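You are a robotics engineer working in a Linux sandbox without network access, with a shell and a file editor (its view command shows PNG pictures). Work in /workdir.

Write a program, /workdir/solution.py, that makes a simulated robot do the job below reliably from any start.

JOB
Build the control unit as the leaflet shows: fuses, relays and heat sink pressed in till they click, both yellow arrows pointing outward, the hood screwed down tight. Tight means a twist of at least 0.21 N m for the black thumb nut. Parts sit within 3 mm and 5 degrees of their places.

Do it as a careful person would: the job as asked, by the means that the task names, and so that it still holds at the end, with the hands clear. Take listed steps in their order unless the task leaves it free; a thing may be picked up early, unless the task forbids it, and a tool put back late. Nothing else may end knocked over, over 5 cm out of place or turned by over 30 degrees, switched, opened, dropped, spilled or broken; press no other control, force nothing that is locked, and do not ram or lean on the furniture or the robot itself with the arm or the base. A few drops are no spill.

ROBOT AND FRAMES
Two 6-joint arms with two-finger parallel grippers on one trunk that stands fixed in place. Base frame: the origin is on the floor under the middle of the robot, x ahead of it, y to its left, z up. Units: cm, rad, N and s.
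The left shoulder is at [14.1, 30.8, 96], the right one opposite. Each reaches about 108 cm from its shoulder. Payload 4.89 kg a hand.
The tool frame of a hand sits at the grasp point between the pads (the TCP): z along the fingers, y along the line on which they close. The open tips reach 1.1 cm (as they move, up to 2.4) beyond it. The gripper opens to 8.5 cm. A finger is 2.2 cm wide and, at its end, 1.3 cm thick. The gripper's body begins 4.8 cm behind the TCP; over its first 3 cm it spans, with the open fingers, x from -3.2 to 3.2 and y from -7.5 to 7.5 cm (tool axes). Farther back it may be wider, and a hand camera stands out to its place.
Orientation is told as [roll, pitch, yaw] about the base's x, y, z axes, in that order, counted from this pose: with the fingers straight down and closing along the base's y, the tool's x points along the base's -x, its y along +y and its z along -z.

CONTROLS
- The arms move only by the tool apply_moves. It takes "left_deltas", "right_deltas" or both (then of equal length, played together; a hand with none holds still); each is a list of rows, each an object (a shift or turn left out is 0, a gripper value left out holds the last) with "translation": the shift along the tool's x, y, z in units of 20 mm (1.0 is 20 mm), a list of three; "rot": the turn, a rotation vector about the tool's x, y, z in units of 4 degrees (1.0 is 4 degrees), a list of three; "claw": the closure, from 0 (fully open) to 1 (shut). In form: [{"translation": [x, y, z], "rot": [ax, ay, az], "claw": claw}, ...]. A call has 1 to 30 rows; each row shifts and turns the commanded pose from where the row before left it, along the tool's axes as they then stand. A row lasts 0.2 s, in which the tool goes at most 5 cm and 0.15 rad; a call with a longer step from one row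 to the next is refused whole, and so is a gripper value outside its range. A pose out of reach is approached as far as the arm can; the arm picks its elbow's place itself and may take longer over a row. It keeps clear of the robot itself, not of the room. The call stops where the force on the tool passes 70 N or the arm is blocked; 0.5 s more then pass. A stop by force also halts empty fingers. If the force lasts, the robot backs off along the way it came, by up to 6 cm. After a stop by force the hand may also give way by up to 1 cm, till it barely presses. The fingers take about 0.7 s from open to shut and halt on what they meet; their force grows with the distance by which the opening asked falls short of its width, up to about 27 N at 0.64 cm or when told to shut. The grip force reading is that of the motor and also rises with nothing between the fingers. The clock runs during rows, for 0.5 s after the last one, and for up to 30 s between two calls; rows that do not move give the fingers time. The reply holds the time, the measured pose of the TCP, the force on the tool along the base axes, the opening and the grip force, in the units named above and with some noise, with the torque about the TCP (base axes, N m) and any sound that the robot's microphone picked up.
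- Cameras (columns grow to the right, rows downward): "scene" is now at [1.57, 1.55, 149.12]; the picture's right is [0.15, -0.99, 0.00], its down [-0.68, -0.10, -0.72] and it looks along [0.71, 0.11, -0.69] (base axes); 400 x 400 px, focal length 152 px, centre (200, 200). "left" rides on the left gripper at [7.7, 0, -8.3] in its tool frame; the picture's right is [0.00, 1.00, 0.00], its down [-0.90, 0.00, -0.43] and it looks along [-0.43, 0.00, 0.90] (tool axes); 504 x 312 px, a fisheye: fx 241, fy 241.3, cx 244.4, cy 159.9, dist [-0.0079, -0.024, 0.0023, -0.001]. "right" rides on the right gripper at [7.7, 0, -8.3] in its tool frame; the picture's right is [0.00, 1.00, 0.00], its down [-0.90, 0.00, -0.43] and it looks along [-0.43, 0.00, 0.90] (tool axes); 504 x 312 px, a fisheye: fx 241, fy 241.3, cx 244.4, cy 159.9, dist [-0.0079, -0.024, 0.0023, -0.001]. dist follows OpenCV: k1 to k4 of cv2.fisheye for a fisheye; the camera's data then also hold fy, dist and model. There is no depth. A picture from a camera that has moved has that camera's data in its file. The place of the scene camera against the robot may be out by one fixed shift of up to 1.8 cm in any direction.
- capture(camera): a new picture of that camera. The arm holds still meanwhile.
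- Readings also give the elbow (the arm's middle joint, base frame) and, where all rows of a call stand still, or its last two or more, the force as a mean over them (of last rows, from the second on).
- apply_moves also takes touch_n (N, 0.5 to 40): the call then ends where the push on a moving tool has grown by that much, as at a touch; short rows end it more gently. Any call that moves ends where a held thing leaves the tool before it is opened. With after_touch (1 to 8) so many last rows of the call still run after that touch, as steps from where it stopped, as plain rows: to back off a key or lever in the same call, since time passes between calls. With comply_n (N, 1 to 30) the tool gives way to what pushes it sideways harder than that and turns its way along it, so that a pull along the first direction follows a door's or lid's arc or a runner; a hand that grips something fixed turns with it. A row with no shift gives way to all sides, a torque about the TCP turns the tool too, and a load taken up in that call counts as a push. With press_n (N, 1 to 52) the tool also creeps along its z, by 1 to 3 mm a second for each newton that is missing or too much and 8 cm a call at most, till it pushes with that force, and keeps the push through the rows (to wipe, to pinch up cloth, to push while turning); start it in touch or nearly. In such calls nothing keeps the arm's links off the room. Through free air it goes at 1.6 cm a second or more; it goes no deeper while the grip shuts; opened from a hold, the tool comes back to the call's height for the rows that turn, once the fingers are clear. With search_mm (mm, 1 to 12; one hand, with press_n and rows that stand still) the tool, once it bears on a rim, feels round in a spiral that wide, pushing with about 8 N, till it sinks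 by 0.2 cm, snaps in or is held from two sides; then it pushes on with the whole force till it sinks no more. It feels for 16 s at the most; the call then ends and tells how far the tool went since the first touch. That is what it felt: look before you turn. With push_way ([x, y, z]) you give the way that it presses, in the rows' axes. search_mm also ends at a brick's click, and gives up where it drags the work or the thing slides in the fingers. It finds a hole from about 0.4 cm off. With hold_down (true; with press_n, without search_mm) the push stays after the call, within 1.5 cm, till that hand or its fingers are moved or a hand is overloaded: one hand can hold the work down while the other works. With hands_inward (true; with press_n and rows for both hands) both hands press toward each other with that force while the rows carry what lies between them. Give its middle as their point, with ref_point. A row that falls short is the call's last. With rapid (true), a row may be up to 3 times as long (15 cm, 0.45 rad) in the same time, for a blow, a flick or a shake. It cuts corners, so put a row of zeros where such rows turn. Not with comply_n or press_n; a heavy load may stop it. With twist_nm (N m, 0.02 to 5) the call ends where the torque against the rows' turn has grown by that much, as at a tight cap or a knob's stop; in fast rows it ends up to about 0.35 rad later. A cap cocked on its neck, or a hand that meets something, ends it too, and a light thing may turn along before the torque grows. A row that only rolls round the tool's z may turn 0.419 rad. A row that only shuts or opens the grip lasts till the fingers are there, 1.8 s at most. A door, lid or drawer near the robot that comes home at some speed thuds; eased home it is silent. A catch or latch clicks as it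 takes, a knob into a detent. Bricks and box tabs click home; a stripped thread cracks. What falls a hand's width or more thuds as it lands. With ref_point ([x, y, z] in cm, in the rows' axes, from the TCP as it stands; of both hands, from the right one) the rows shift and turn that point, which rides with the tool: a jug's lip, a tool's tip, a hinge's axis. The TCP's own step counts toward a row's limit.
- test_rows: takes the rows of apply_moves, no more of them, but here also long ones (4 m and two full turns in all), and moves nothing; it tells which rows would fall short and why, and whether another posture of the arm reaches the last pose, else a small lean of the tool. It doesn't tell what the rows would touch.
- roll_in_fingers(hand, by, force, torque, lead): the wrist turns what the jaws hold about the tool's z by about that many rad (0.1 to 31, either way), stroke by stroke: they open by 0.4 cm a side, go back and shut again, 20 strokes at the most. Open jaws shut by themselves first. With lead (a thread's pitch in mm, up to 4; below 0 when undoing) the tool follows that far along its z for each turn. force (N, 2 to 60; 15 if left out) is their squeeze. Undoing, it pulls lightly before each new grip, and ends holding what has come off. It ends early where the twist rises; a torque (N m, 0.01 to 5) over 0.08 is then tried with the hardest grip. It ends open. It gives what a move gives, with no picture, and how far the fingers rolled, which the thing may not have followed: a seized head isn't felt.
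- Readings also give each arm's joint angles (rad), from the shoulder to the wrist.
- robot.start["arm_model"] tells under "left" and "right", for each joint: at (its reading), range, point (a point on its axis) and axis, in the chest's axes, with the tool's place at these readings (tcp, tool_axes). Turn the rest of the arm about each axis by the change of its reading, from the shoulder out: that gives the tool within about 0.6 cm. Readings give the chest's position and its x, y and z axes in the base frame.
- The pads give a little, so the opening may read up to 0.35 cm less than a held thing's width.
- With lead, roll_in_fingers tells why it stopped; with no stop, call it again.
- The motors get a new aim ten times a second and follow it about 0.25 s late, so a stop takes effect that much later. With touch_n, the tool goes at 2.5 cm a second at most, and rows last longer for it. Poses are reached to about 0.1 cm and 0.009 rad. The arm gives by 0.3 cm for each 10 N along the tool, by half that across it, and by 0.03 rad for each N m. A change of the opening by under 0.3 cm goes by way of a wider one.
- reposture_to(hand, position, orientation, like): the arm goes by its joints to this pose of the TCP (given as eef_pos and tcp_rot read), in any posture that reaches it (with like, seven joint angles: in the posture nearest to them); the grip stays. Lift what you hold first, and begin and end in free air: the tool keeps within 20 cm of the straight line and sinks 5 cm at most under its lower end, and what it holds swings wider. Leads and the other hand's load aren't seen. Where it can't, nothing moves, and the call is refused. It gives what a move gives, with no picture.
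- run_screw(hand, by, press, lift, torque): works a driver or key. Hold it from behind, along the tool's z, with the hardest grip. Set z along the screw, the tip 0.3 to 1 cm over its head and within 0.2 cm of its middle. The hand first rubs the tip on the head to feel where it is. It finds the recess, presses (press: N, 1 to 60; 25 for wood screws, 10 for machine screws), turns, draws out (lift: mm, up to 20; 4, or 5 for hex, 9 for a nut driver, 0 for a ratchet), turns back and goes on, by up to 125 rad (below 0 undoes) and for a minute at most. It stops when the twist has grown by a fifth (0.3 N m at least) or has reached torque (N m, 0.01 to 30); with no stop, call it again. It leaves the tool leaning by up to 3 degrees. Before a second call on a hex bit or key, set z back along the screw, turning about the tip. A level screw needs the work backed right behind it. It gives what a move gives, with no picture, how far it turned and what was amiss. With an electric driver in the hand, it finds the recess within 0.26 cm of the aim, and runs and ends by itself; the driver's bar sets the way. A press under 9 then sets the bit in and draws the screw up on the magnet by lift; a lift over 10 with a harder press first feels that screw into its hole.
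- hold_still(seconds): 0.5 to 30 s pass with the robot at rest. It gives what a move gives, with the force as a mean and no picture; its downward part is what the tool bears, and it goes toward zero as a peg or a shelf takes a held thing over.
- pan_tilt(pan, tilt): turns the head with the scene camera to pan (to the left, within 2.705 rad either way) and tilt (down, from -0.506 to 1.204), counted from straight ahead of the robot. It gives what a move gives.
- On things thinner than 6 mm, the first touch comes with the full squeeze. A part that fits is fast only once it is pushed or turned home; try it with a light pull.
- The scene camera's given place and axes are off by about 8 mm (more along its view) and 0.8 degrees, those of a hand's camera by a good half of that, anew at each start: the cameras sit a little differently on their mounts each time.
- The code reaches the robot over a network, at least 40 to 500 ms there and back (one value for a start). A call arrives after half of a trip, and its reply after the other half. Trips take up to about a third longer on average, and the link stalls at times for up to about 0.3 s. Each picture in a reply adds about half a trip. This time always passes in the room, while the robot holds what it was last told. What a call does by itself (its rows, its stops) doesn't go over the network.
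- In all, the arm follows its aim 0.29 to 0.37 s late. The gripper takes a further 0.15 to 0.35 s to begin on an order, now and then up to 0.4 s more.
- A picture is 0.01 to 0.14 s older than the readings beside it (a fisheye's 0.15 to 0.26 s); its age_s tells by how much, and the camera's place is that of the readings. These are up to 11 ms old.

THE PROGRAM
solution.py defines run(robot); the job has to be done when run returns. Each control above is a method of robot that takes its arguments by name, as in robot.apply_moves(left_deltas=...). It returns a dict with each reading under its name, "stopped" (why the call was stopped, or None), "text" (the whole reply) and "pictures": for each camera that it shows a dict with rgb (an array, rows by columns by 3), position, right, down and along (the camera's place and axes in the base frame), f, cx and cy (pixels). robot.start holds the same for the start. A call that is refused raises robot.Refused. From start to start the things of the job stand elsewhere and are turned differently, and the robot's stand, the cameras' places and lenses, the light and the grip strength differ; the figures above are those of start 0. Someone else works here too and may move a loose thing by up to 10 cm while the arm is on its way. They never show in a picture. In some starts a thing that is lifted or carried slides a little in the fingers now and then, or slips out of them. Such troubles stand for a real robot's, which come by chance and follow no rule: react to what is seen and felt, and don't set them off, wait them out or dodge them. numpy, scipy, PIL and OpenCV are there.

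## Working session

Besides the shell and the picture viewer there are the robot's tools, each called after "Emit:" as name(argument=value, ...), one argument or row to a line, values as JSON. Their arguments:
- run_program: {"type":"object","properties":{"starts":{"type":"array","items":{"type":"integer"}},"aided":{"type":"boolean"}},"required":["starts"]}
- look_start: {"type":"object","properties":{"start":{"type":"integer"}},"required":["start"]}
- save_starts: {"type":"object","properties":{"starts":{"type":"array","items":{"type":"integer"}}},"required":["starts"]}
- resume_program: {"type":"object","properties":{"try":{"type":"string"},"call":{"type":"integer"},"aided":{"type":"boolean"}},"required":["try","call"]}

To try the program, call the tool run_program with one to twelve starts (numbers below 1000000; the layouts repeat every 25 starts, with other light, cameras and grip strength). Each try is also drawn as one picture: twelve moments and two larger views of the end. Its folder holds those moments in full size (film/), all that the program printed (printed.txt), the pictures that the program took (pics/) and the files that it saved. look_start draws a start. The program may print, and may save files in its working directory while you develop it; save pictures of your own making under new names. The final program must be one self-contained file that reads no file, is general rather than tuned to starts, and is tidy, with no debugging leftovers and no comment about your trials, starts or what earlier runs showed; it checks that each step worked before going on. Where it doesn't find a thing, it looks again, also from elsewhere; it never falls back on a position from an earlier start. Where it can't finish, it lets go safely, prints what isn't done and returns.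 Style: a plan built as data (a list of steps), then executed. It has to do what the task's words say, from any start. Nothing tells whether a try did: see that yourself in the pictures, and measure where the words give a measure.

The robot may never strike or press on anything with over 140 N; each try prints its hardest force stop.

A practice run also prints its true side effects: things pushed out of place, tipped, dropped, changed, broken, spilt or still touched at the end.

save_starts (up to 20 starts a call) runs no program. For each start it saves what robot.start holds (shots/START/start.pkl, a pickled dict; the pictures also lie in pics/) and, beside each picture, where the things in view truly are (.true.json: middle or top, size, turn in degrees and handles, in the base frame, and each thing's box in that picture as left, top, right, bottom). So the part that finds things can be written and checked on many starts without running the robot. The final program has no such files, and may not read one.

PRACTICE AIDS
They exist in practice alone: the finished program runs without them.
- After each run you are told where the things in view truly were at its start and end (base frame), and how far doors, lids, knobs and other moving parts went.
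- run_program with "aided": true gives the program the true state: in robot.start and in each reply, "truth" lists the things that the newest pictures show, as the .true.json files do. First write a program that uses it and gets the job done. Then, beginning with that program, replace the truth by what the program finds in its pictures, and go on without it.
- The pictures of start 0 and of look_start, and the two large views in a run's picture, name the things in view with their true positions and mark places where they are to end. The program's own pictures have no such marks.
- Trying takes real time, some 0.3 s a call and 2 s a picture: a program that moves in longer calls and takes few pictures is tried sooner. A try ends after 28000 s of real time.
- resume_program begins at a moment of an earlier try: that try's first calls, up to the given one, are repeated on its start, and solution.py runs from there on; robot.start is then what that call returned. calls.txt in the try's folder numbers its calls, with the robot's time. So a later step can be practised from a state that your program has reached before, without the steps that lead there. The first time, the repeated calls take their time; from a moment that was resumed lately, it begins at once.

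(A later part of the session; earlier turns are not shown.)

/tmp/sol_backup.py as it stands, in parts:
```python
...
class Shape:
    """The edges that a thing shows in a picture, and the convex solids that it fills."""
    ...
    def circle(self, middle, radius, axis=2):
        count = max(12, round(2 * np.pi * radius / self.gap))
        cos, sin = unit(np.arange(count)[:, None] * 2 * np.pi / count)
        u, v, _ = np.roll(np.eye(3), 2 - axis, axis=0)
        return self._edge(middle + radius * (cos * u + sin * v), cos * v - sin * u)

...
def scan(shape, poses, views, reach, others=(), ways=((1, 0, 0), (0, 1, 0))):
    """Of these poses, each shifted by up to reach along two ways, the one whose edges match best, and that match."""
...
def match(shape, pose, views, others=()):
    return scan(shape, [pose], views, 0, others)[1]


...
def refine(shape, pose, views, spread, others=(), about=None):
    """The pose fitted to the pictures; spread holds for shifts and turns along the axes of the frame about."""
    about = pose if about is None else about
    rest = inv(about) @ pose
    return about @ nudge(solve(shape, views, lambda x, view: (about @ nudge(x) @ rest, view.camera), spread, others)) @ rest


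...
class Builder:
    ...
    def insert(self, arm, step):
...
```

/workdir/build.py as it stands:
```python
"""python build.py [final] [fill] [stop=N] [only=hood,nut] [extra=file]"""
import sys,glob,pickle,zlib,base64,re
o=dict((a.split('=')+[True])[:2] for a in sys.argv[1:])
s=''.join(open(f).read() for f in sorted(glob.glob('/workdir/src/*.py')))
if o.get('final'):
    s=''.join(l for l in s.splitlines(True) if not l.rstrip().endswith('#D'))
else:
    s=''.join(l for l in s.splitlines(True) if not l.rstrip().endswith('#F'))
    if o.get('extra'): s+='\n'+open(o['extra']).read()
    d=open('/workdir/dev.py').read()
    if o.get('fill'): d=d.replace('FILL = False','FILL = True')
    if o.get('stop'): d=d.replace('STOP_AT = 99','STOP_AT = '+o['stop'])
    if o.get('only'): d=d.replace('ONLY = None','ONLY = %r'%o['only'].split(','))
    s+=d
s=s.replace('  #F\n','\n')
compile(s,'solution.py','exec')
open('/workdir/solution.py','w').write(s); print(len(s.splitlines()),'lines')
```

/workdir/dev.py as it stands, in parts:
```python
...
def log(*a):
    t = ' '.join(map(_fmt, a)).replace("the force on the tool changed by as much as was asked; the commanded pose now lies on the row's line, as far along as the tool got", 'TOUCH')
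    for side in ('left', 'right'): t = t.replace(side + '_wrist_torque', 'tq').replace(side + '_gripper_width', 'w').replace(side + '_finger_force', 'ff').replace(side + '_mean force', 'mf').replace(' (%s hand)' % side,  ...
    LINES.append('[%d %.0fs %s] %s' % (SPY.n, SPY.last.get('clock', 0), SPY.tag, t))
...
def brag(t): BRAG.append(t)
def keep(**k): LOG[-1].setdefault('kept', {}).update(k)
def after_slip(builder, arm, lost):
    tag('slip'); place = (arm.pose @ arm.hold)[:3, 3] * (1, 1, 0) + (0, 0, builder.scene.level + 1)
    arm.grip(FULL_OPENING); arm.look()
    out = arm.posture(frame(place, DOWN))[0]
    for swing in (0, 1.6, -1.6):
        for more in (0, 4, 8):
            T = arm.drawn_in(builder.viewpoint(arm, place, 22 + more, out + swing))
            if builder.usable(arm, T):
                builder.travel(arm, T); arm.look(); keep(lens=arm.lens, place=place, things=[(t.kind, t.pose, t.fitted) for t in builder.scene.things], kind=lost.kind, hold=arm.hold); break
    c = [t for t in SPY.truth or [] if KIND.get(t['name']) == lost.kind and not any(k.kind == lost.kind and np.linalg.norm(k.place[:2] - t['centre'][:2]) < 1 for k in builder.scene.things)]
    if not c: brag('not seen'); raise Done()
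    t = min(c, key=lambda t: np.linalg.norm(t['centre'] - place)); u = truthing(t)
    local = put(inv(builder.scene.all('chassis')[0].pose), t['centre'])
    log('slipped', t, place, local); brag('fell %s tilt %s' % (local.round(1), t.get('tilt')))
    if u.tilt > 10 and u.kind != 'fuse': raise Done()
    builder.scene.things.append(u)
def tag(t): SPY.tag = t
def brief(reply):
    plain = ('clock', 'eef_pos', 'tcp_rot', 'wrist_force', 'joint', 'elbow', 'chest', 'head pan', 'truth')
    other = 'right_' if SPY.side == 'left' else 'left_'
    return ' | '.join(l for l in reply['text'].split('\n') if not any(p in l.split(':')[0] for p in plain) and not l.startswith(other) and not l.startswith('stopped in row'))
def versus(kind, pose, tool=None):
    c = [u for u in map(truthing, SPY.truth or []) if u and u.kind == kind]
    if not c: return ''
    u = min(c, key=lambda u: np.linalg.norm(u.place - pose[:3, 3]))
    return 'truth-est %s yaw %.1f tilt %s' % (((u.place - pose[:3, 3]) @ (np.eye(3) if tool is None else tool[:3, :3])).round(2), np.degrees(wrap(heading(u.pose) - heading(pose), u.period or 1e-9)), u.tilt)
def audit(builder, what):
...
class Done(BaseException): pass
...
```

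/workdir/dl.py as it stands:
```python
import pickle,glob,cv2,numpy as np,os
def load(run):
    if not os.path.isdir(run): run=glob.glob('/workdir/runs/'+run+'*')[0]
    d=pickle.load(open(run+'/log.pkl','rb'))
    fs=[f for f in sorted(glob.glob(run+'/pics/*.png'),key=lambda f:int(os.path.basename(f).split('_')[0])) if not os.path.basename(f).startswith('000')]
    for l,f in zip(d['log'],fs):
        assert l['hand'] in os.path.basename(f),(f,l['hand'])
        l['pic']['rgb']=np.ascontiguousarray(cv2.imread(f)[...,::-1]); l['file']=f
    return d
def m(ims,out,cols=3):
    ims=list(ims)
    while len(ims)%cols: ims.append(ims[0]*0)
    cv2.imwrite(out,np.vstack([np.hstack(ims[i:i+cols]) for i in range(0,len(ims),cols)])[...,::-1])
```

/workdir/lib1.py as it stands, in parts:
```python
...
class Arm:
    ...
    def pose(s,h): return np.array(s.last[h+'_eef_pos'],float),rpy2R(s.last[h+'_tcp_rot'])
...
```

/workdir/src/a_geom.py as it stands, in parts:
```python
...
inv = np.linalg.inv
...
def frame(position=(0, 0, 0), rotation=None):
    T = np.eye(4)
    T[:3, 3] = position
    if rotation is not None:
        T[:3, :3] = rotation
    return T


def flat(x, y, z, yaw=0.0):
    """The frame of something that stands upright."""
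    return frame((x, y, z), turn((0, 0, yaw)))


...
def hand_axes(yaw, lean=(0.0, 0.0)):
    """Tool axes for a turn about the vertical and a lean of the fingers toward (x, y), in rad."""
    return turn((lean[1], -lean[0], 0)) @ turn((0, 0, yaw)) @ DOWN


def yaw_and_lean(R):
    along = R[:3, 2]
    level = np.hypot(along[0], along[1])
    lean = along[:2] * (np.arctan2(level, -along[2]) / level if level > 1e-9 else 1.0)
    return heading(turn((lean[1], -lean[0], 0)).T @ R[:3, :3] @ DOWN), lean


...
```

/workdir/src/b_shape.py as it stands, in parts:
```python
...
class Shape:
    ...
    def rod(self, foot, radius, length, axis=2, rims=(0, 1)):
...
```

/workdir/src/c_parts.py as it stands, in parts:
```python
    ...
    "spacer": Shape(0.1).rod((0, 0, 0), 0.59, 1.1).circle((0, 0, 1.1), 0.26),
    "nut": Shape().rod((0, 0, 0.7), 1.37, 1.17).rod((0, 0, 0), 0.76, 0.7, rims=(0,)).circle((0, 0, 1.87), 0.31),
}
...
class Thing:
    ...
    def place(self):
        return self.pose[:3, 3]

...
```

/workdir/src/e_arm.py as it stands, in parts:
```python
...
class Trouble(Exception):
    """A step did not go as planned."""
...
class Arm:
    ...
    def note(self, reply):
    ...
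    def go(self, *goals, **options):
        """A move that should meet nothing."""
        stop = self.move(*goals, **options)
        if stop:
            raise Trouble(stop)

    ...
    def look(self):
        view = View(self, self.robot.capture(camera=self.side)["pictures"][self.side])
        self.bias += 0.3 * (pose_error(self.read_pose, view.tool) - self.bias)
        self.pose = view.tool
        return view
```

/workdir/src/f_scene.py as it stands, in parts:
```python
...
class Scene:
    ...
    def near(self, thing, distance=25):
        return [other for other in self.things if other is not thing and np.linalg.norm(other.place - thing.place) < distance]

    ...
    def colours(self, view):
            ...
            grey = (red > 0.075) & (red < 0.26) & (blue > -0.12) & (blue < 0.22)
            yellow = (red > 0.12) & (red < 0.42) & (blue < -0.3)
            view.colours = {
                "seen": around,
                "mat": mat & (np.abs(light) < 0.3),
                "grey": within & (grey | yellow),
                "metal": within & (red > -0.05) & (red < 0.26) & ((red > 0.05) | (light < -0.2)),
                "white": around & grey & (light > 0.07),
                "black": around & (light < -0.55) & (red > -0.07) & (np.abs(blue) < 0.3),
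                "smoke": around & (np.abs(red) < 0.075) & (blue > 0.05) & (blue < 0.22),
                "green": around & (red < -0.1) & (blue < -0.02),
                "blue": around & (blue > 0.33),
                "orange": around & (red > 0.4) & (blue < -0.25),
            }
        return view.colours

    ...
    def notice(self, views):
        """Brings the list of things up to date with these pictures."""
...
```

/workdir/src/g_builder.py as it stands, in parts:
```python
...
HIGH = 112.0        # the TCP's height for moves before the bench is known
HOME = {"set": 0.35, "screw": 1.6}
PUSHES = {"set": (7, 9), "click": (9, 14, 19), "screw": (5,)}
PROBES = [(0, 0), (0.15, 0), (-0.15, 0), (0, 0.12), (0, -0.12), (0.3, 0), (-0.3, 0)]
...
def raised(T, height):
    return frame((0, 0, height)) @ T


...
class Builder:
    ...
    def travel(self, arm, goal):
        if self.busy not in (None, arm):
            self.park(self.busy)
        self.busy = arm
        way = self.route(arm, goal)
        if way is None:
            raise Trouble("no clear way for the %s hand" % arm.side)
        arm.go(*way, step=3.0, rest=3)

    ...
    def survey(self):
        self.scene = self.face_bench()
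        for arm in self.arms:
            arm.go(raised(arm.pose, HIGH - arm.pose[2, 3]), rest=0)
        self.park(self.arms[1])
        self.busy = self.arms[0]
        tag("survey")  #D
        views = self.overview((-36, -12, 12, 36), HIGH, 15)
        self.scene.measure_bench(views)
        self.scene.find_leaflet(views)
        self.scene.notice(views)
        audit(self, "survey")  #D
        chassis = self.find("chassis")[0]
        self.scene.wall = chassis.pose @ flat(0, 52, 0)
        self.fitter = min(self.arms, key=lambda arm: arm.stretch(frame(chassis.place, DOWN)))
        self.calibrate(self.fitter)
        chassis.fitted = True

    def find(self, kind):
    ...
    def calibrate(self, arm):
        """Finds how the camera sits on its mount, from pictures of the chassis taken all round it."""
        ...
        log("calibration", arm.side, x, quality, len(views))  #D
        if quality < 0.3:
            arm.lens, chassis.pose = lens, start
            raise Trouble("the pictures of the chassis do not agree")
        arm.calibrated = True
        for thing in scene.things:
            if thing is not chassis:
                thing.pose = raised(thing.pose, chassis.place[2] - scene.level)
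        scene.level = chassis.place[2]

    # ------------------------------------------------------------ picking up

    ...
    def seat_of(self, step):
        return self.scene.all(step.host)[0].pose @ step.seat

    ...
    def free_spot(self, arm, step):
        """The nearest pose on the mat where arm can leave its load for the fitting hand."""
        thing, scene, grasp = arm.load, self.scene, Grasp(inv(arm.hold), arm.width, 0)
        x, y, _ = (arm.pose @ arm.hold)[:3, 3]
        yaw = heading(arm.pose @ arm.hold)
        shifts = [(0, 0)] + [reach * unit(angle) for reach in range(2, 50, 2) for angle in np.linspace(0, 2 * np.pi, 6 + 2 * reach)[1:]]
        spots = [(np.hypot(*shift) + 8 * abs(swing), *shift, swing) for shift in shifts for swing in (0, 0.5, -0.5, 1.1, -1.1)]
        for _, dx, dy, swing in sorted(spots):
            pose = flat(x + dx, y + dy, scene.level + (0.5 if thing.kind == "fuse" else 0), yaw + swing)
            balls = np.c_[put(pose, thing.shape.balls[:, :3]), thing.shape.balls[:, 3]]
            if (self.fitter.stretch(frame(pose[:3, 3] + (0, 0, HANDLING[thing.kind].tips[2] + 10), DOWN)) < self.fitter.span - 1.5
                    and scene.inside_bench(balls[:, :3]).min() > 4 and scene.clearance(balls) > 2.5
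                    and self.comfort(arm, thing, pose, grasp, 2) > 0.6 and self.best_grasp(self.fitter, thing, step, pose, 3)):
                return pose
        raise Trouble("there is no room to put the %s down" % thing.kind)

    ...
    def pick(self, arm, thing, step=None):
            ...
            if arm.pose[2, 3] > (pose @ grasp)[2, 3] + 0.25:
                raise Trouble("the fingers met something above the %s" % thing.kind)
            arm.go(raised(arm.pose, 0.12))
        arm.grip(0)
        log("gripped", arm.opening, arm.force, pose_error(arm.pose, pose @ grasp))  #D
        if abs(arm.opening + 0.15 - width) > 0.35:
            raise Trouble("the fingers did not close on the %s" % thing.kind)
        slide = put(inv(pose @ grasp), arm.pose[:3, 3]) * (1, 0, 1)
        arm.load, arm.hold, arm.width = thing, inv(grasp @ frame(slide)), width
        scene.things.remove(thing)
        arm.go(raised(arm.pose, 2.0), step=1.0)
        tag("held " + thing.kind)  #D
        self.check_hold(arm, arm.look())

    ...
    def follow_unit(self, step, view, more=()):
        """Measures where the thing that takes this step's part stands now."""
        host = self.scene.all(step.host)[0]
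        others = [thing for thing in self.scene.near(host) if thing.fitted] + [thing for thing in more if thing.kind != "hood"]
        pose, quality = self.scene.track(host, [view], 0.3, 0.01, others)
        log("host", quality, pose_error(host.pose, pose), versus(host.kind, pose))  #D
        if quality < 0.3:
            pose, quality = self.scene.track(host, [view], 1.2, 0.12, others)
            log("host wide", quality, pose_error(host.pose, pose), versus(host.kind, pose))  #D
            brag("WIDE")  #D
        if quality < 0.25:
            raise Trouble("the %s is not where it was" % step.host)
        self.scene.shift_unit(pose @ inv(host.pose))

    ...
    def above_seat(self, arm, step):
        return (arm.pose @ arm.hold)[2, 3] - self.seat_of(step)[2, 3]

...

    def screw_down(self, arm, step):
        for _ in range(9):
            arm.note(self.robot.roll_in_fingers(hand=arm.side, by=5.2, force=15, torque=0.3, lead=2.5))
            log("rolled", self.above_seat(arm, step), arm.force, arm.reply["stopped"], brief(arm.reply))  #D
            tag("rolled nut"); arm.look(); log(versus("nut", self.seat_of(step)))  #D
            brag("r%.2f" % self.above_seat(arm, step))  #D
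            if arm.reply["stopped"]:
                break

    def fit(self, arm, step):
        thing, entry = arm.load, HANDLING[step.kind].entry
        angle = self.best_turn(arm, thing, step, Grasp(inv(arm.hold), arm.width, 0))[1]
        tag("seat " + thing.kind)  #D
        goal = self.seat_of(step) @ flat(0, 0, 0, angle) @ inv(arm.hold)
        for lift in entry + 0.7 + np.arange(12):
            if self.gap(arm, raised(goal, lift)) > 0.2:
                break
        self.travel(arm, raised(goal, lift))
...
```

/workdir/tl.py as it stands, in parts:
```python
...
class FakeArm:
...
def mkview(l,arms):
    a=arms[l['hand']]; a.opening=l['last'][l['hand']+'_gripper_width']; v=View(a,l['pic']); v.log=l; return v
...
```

View /tmp/a.png

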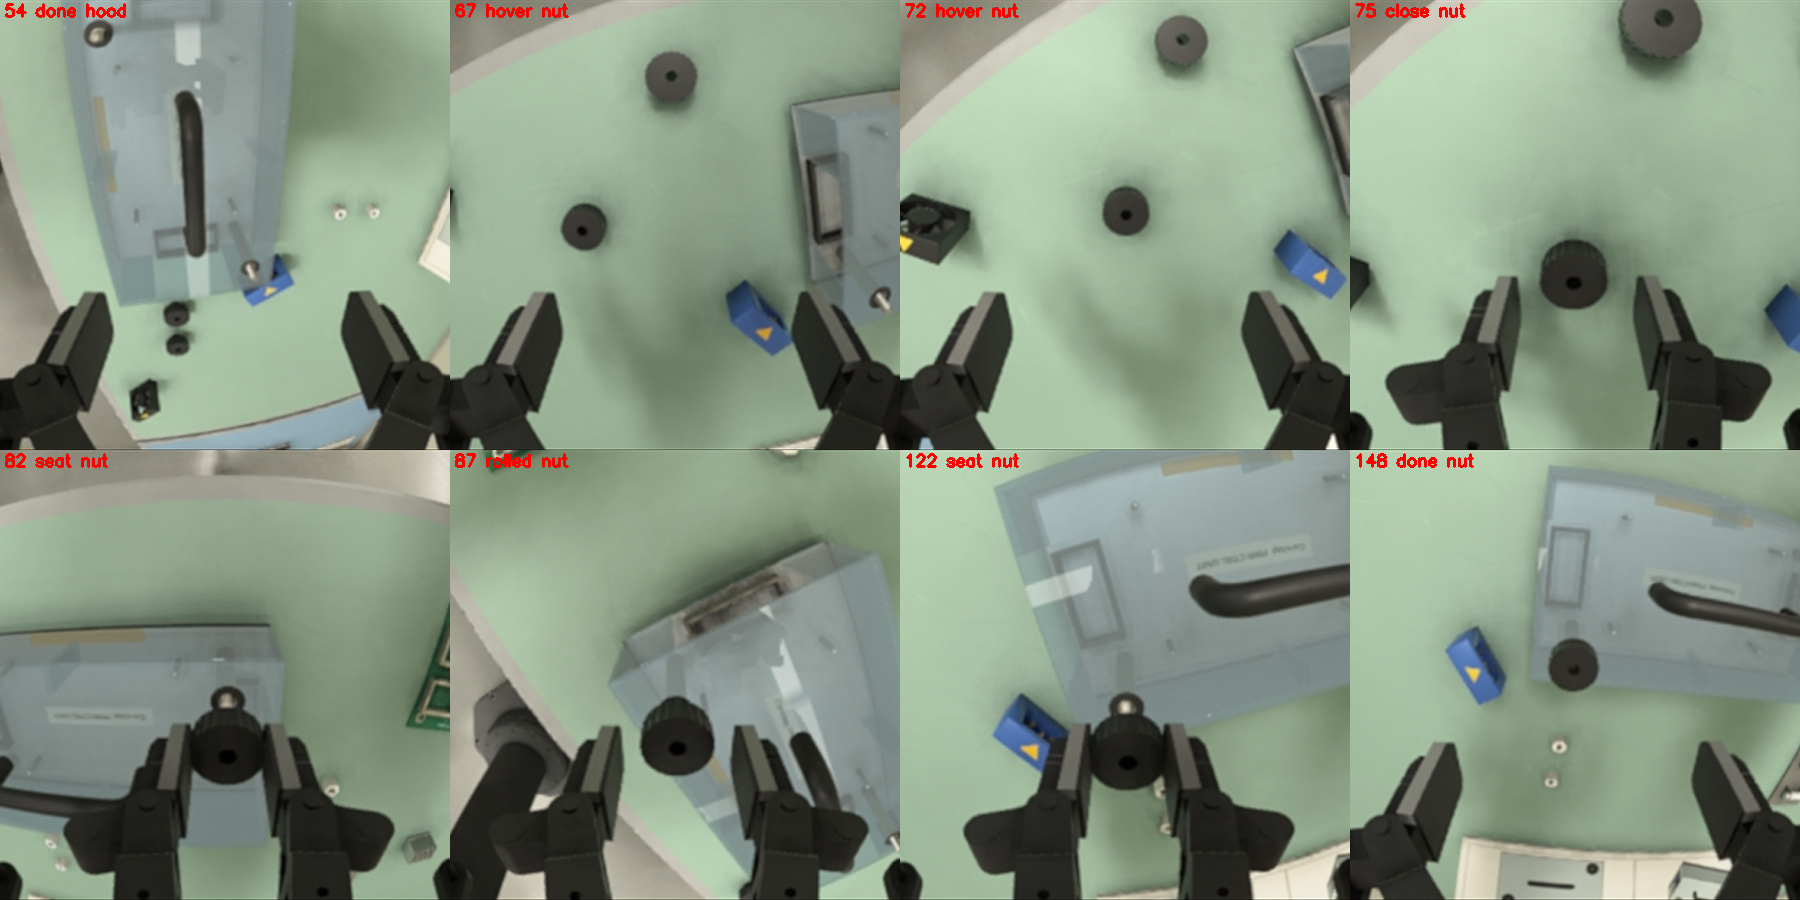

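```bash
cd /workdir && cat > /tmp/nb.py <<'EOF'
import sys; sys.path.insert(0,'/workdir')
from tl import *
V=[]
for run in sorted(glob.glob('/workdir/runs/016_*')):
    d=load(run); st=d['states'][12]
    arms={s:FakeArm() for s in ('left','right')}
    for s,L in zip(('left','right'),st['lens']): arms[s].lens=L
    for l in d['log']:
        if l['tag'] in('close nut','held nut','seat nut','rolled nut'):
            v=mkview(l,arms)
            T=[u for u in map(truthing,l['truth']) if u and u.kind=='nut']
            u=min(T,key=lambda u:np.linalg.norm(u.place[:2]-v.tool[:2,3]))
            V.append((v,u,st['level']))
print(len(V))
def test(name,sh,dz=0):
    E=[];Q=[]
    for v,u,level in V:
        p=flat(*u.place[:2],u.place[2]+level-74)
        p=scan(sh,[p],[v],0.3)[0]; p=refine(sh,p,[v],(0.3,0.3,0,0,0,0))
        E.append((u.place-p[:3,3])@hand_axes(yaw_and_lean(v.tool)[0])); Q.append(match(sh,p,[v]))
    E=np.array(E); print(name,E.mean(0),E.std(0),np.mean(Q))
for r in (1.33,1.37,1.41):
 for lo,hi in ((0.7,1.87),(0.7,1.8),(0.6,1.8),(0.7,1.72),(0.8,1.8)):
    test((r,lo,hi),Shape().rod((0, 0, lo), r, hi-lo).rod((0, 0, 0), 0.76, lo, rims=(0,)).circle((0, 0, hi), 0.31))
EOF
python /tmp/nb.py
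```

```text
45
(1.33, 0.7, 1.87) [-0.085 -0.002 -0.01 ] [0.063 0.067 0.032] 0.5651605261589262
(1.33, 0.7, 1.8) [-0.035  0.009 -0.01 ] [0.082 0.075 0.032] 0.49216998925264277
(1.33, 0.6, 1.8) [-0.03   0.005 -0.01 ] [0.067 0.071 0.032] 0.5443347320160077
(1.33, 0.7, 1.72) [ 0.046  0.005 -0.01 ] [0.079 0.082 0.032] 0.40814987696214605
(1.33, 0.8, 1.8) [-0.033  0.001 -0.01 ] [0.089 0.072 0.032] 0.4313949545921188
(1.37, 0.7, 1.87) [-0.075 -0.003 -0.01 ] [0.057 0.072 0.032] 0.5876079373969338
(1.37, 0.7, 1.8) [-0.044 -0.002 -0.01 ] [0.062 0.072 0.032] 0.5793977513423001
(1.37, 0.6, 1.8) [-0.021 -0.003 -0.01 ] [0.058 0.072 0.032] 0.5912283865938246
(1.37, 0.7, 1.72) [ 0.025 -0.002 -0.01 ] [0.077 0.072 0.032] 0.5410033293412334
(1.37, 0.8, 1.8) [-0.05  -0.002 -0.01 ] [0.069 0.072 0.032] 0.547209398721435
(1.41, 0.7, 1.87) [-0.031  0.002 -0.01 ] [0.062 0.073 0.032] 0.5146817952283943
(1.41, 0.7, 1.8) [-0.018  0.001 -0.01 ] [0.055 0.073 0.032] 0.552609768824051
(1.41, 0.6, 1.8) [ 0.025 -0.002 -0.01 ] [0.059 0.072 0.032] 0.5377493145591682
(1.41, 0.7, 1.72) [-0.002  0.002 -0.01 ] [0.059 0.071 0.032] 0.5440781311640529
(1.41, 0.8, 1.8) [-0.067  0.007 -0.01 ] [0.057 0.07  0.032] 0.5244143388431818
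```

```bash
cd /workdir && python - <<'EOF'
def sub(f,a,b,n=1):
    s=open(f).read(); assert s.count(a)>=1,(f,a); open(f,'w').write(s.replace(a,b) if n==0 else s.replace(a,b,n))
def between(f,a,b,new):
    s=open(f).read(); i=s.index(a); j=s.index(b,i); open(f,'w').write(s[:i]+new+s[j:])
c='src/c_parts.py'; g='src/g_builder.py'; f='src/f_scene.py'
sub(c,'Shape().rod((0, 0, 0.7), 1.37, 1.17).rod((0, 0, 0), 0.76, 0.7, rims=(0,)).circle((0, 0, 1.87), 0.31)','Shape().rod((0, 0, 0.6), 1.37, 1.2).rod((0, 0, 0), 0.76, 0.6, rims=(0,)).circle((0, 0, 1.8), 0.31)')
sub(g,'HOME = {"set": 0.35, "screw": 1.6}','HOME = {"set": 0.35, "screw": 0.95}')
sub(g,'"screw": (5,)}','"screw": (6, 8)}\nPITCH, THREAD, TWIST = 0.1, 0.62, 0.3')
sub(g,'arm.go(*way, step=3.0, rest=3)','arm.go(*way, step=1.6 if arm.load else 3.0, rest=3)')
between(g,'    def screw_down','    def fit(','''    def screw_down(self, arm, step):
        """Turns the nut down its stud till the twist shows that it is tight."""
        start, rolled = arm.pose[2, 3], 0.0
        while rolled < 60:
            reply = arm.note(self.robot.roll_in_fingers(hand=arm.side, by=10.4, force=15, torque=TWIST, lead=10 * PITCH))
            rolled += reply["fingers rolled"]
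            log("rolled", rolled, self.above_seat(arm, step), arm.force, arm.reply["stopped"], brief(arm.reply))  #D
            if reply["stopped"] and "twist" in reply["stopped"]:
                break
            arm.go(raised(arm.pose, start - min(rolled / (2 * np.pi) * PITCH, THREAD) - arm.pose[2, 3]))
        brag("r%.1f" % rolled)  #D
        tag("rolled nut"); arm.look(); log(versus("nut", self.seat_of(step)))  #D

''')
sub(f,'''"black": around & (light < -0.55) & (red > -0.07) & (np.abs(blue) < 0.3),''','''"black": around & ((light < -0.55) & (red > -0.07) | (light < -0.35) & (red > 0.075)) & (np.abs(blue) < 0.3),''')
sub(g,'''        self.calibrate(self.fitter)
        chassis.fitted = True
''','''        views += self.calibrate(self.fitter)
        chassis.fitted = True
        for view in views:
            view.colours = None
        for thing in self.scene.things:
            thing.detail = 0
        self.scene.notice([view for view in views if view.arm.calibrated])
        audit(self, "survey")  #D
''')
sub(g,'''        self.scene.notice(views)
        audit(self, "survey")  #D
''','''        self.scene.notice(views)
''')
sub(g,'''        scene.level = chassis.place[2]
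''','''        scene.level = chassis.place[2]
        return views
''')
sub(g,'''        raise Trouble("there is no room to put the %s down" % thing.kind)''','''        return arm.origin''')
sub(g,'''arm.load, arm.hold, arm.width = thing, inv(grasp @ frame(slide)), width''','''arm.load, arm.hold, arm.width, arm.origin = thing, inv(grasp @ frame(slide)), width, pose''')
sub(g,'''        others = [thing for thing in self.scene.near(host) if thing.fitted] + [thing for thing in more if thing.kind != "hood"]''','''        others = [thing for thing in self.scene.near(host) + list(more) if thing.kind != "hood" and (thing.fitted or thing in more)]''')
sub(g,'''        log("host", quality,''','''        keep(things=[(t.kind, t.pose, t.fitted) for t in self.scene.things])  #D
        log("host", quality,''')
sub('dev.py',"    if u.tilt > 10 and u.kind != 'fuse': raise Done()\n","    if (u.tilt > 10 and u.kind != 'fuse'): raise Done()\n")
EOF
python build.py fill
```

```text
1530 lines
```

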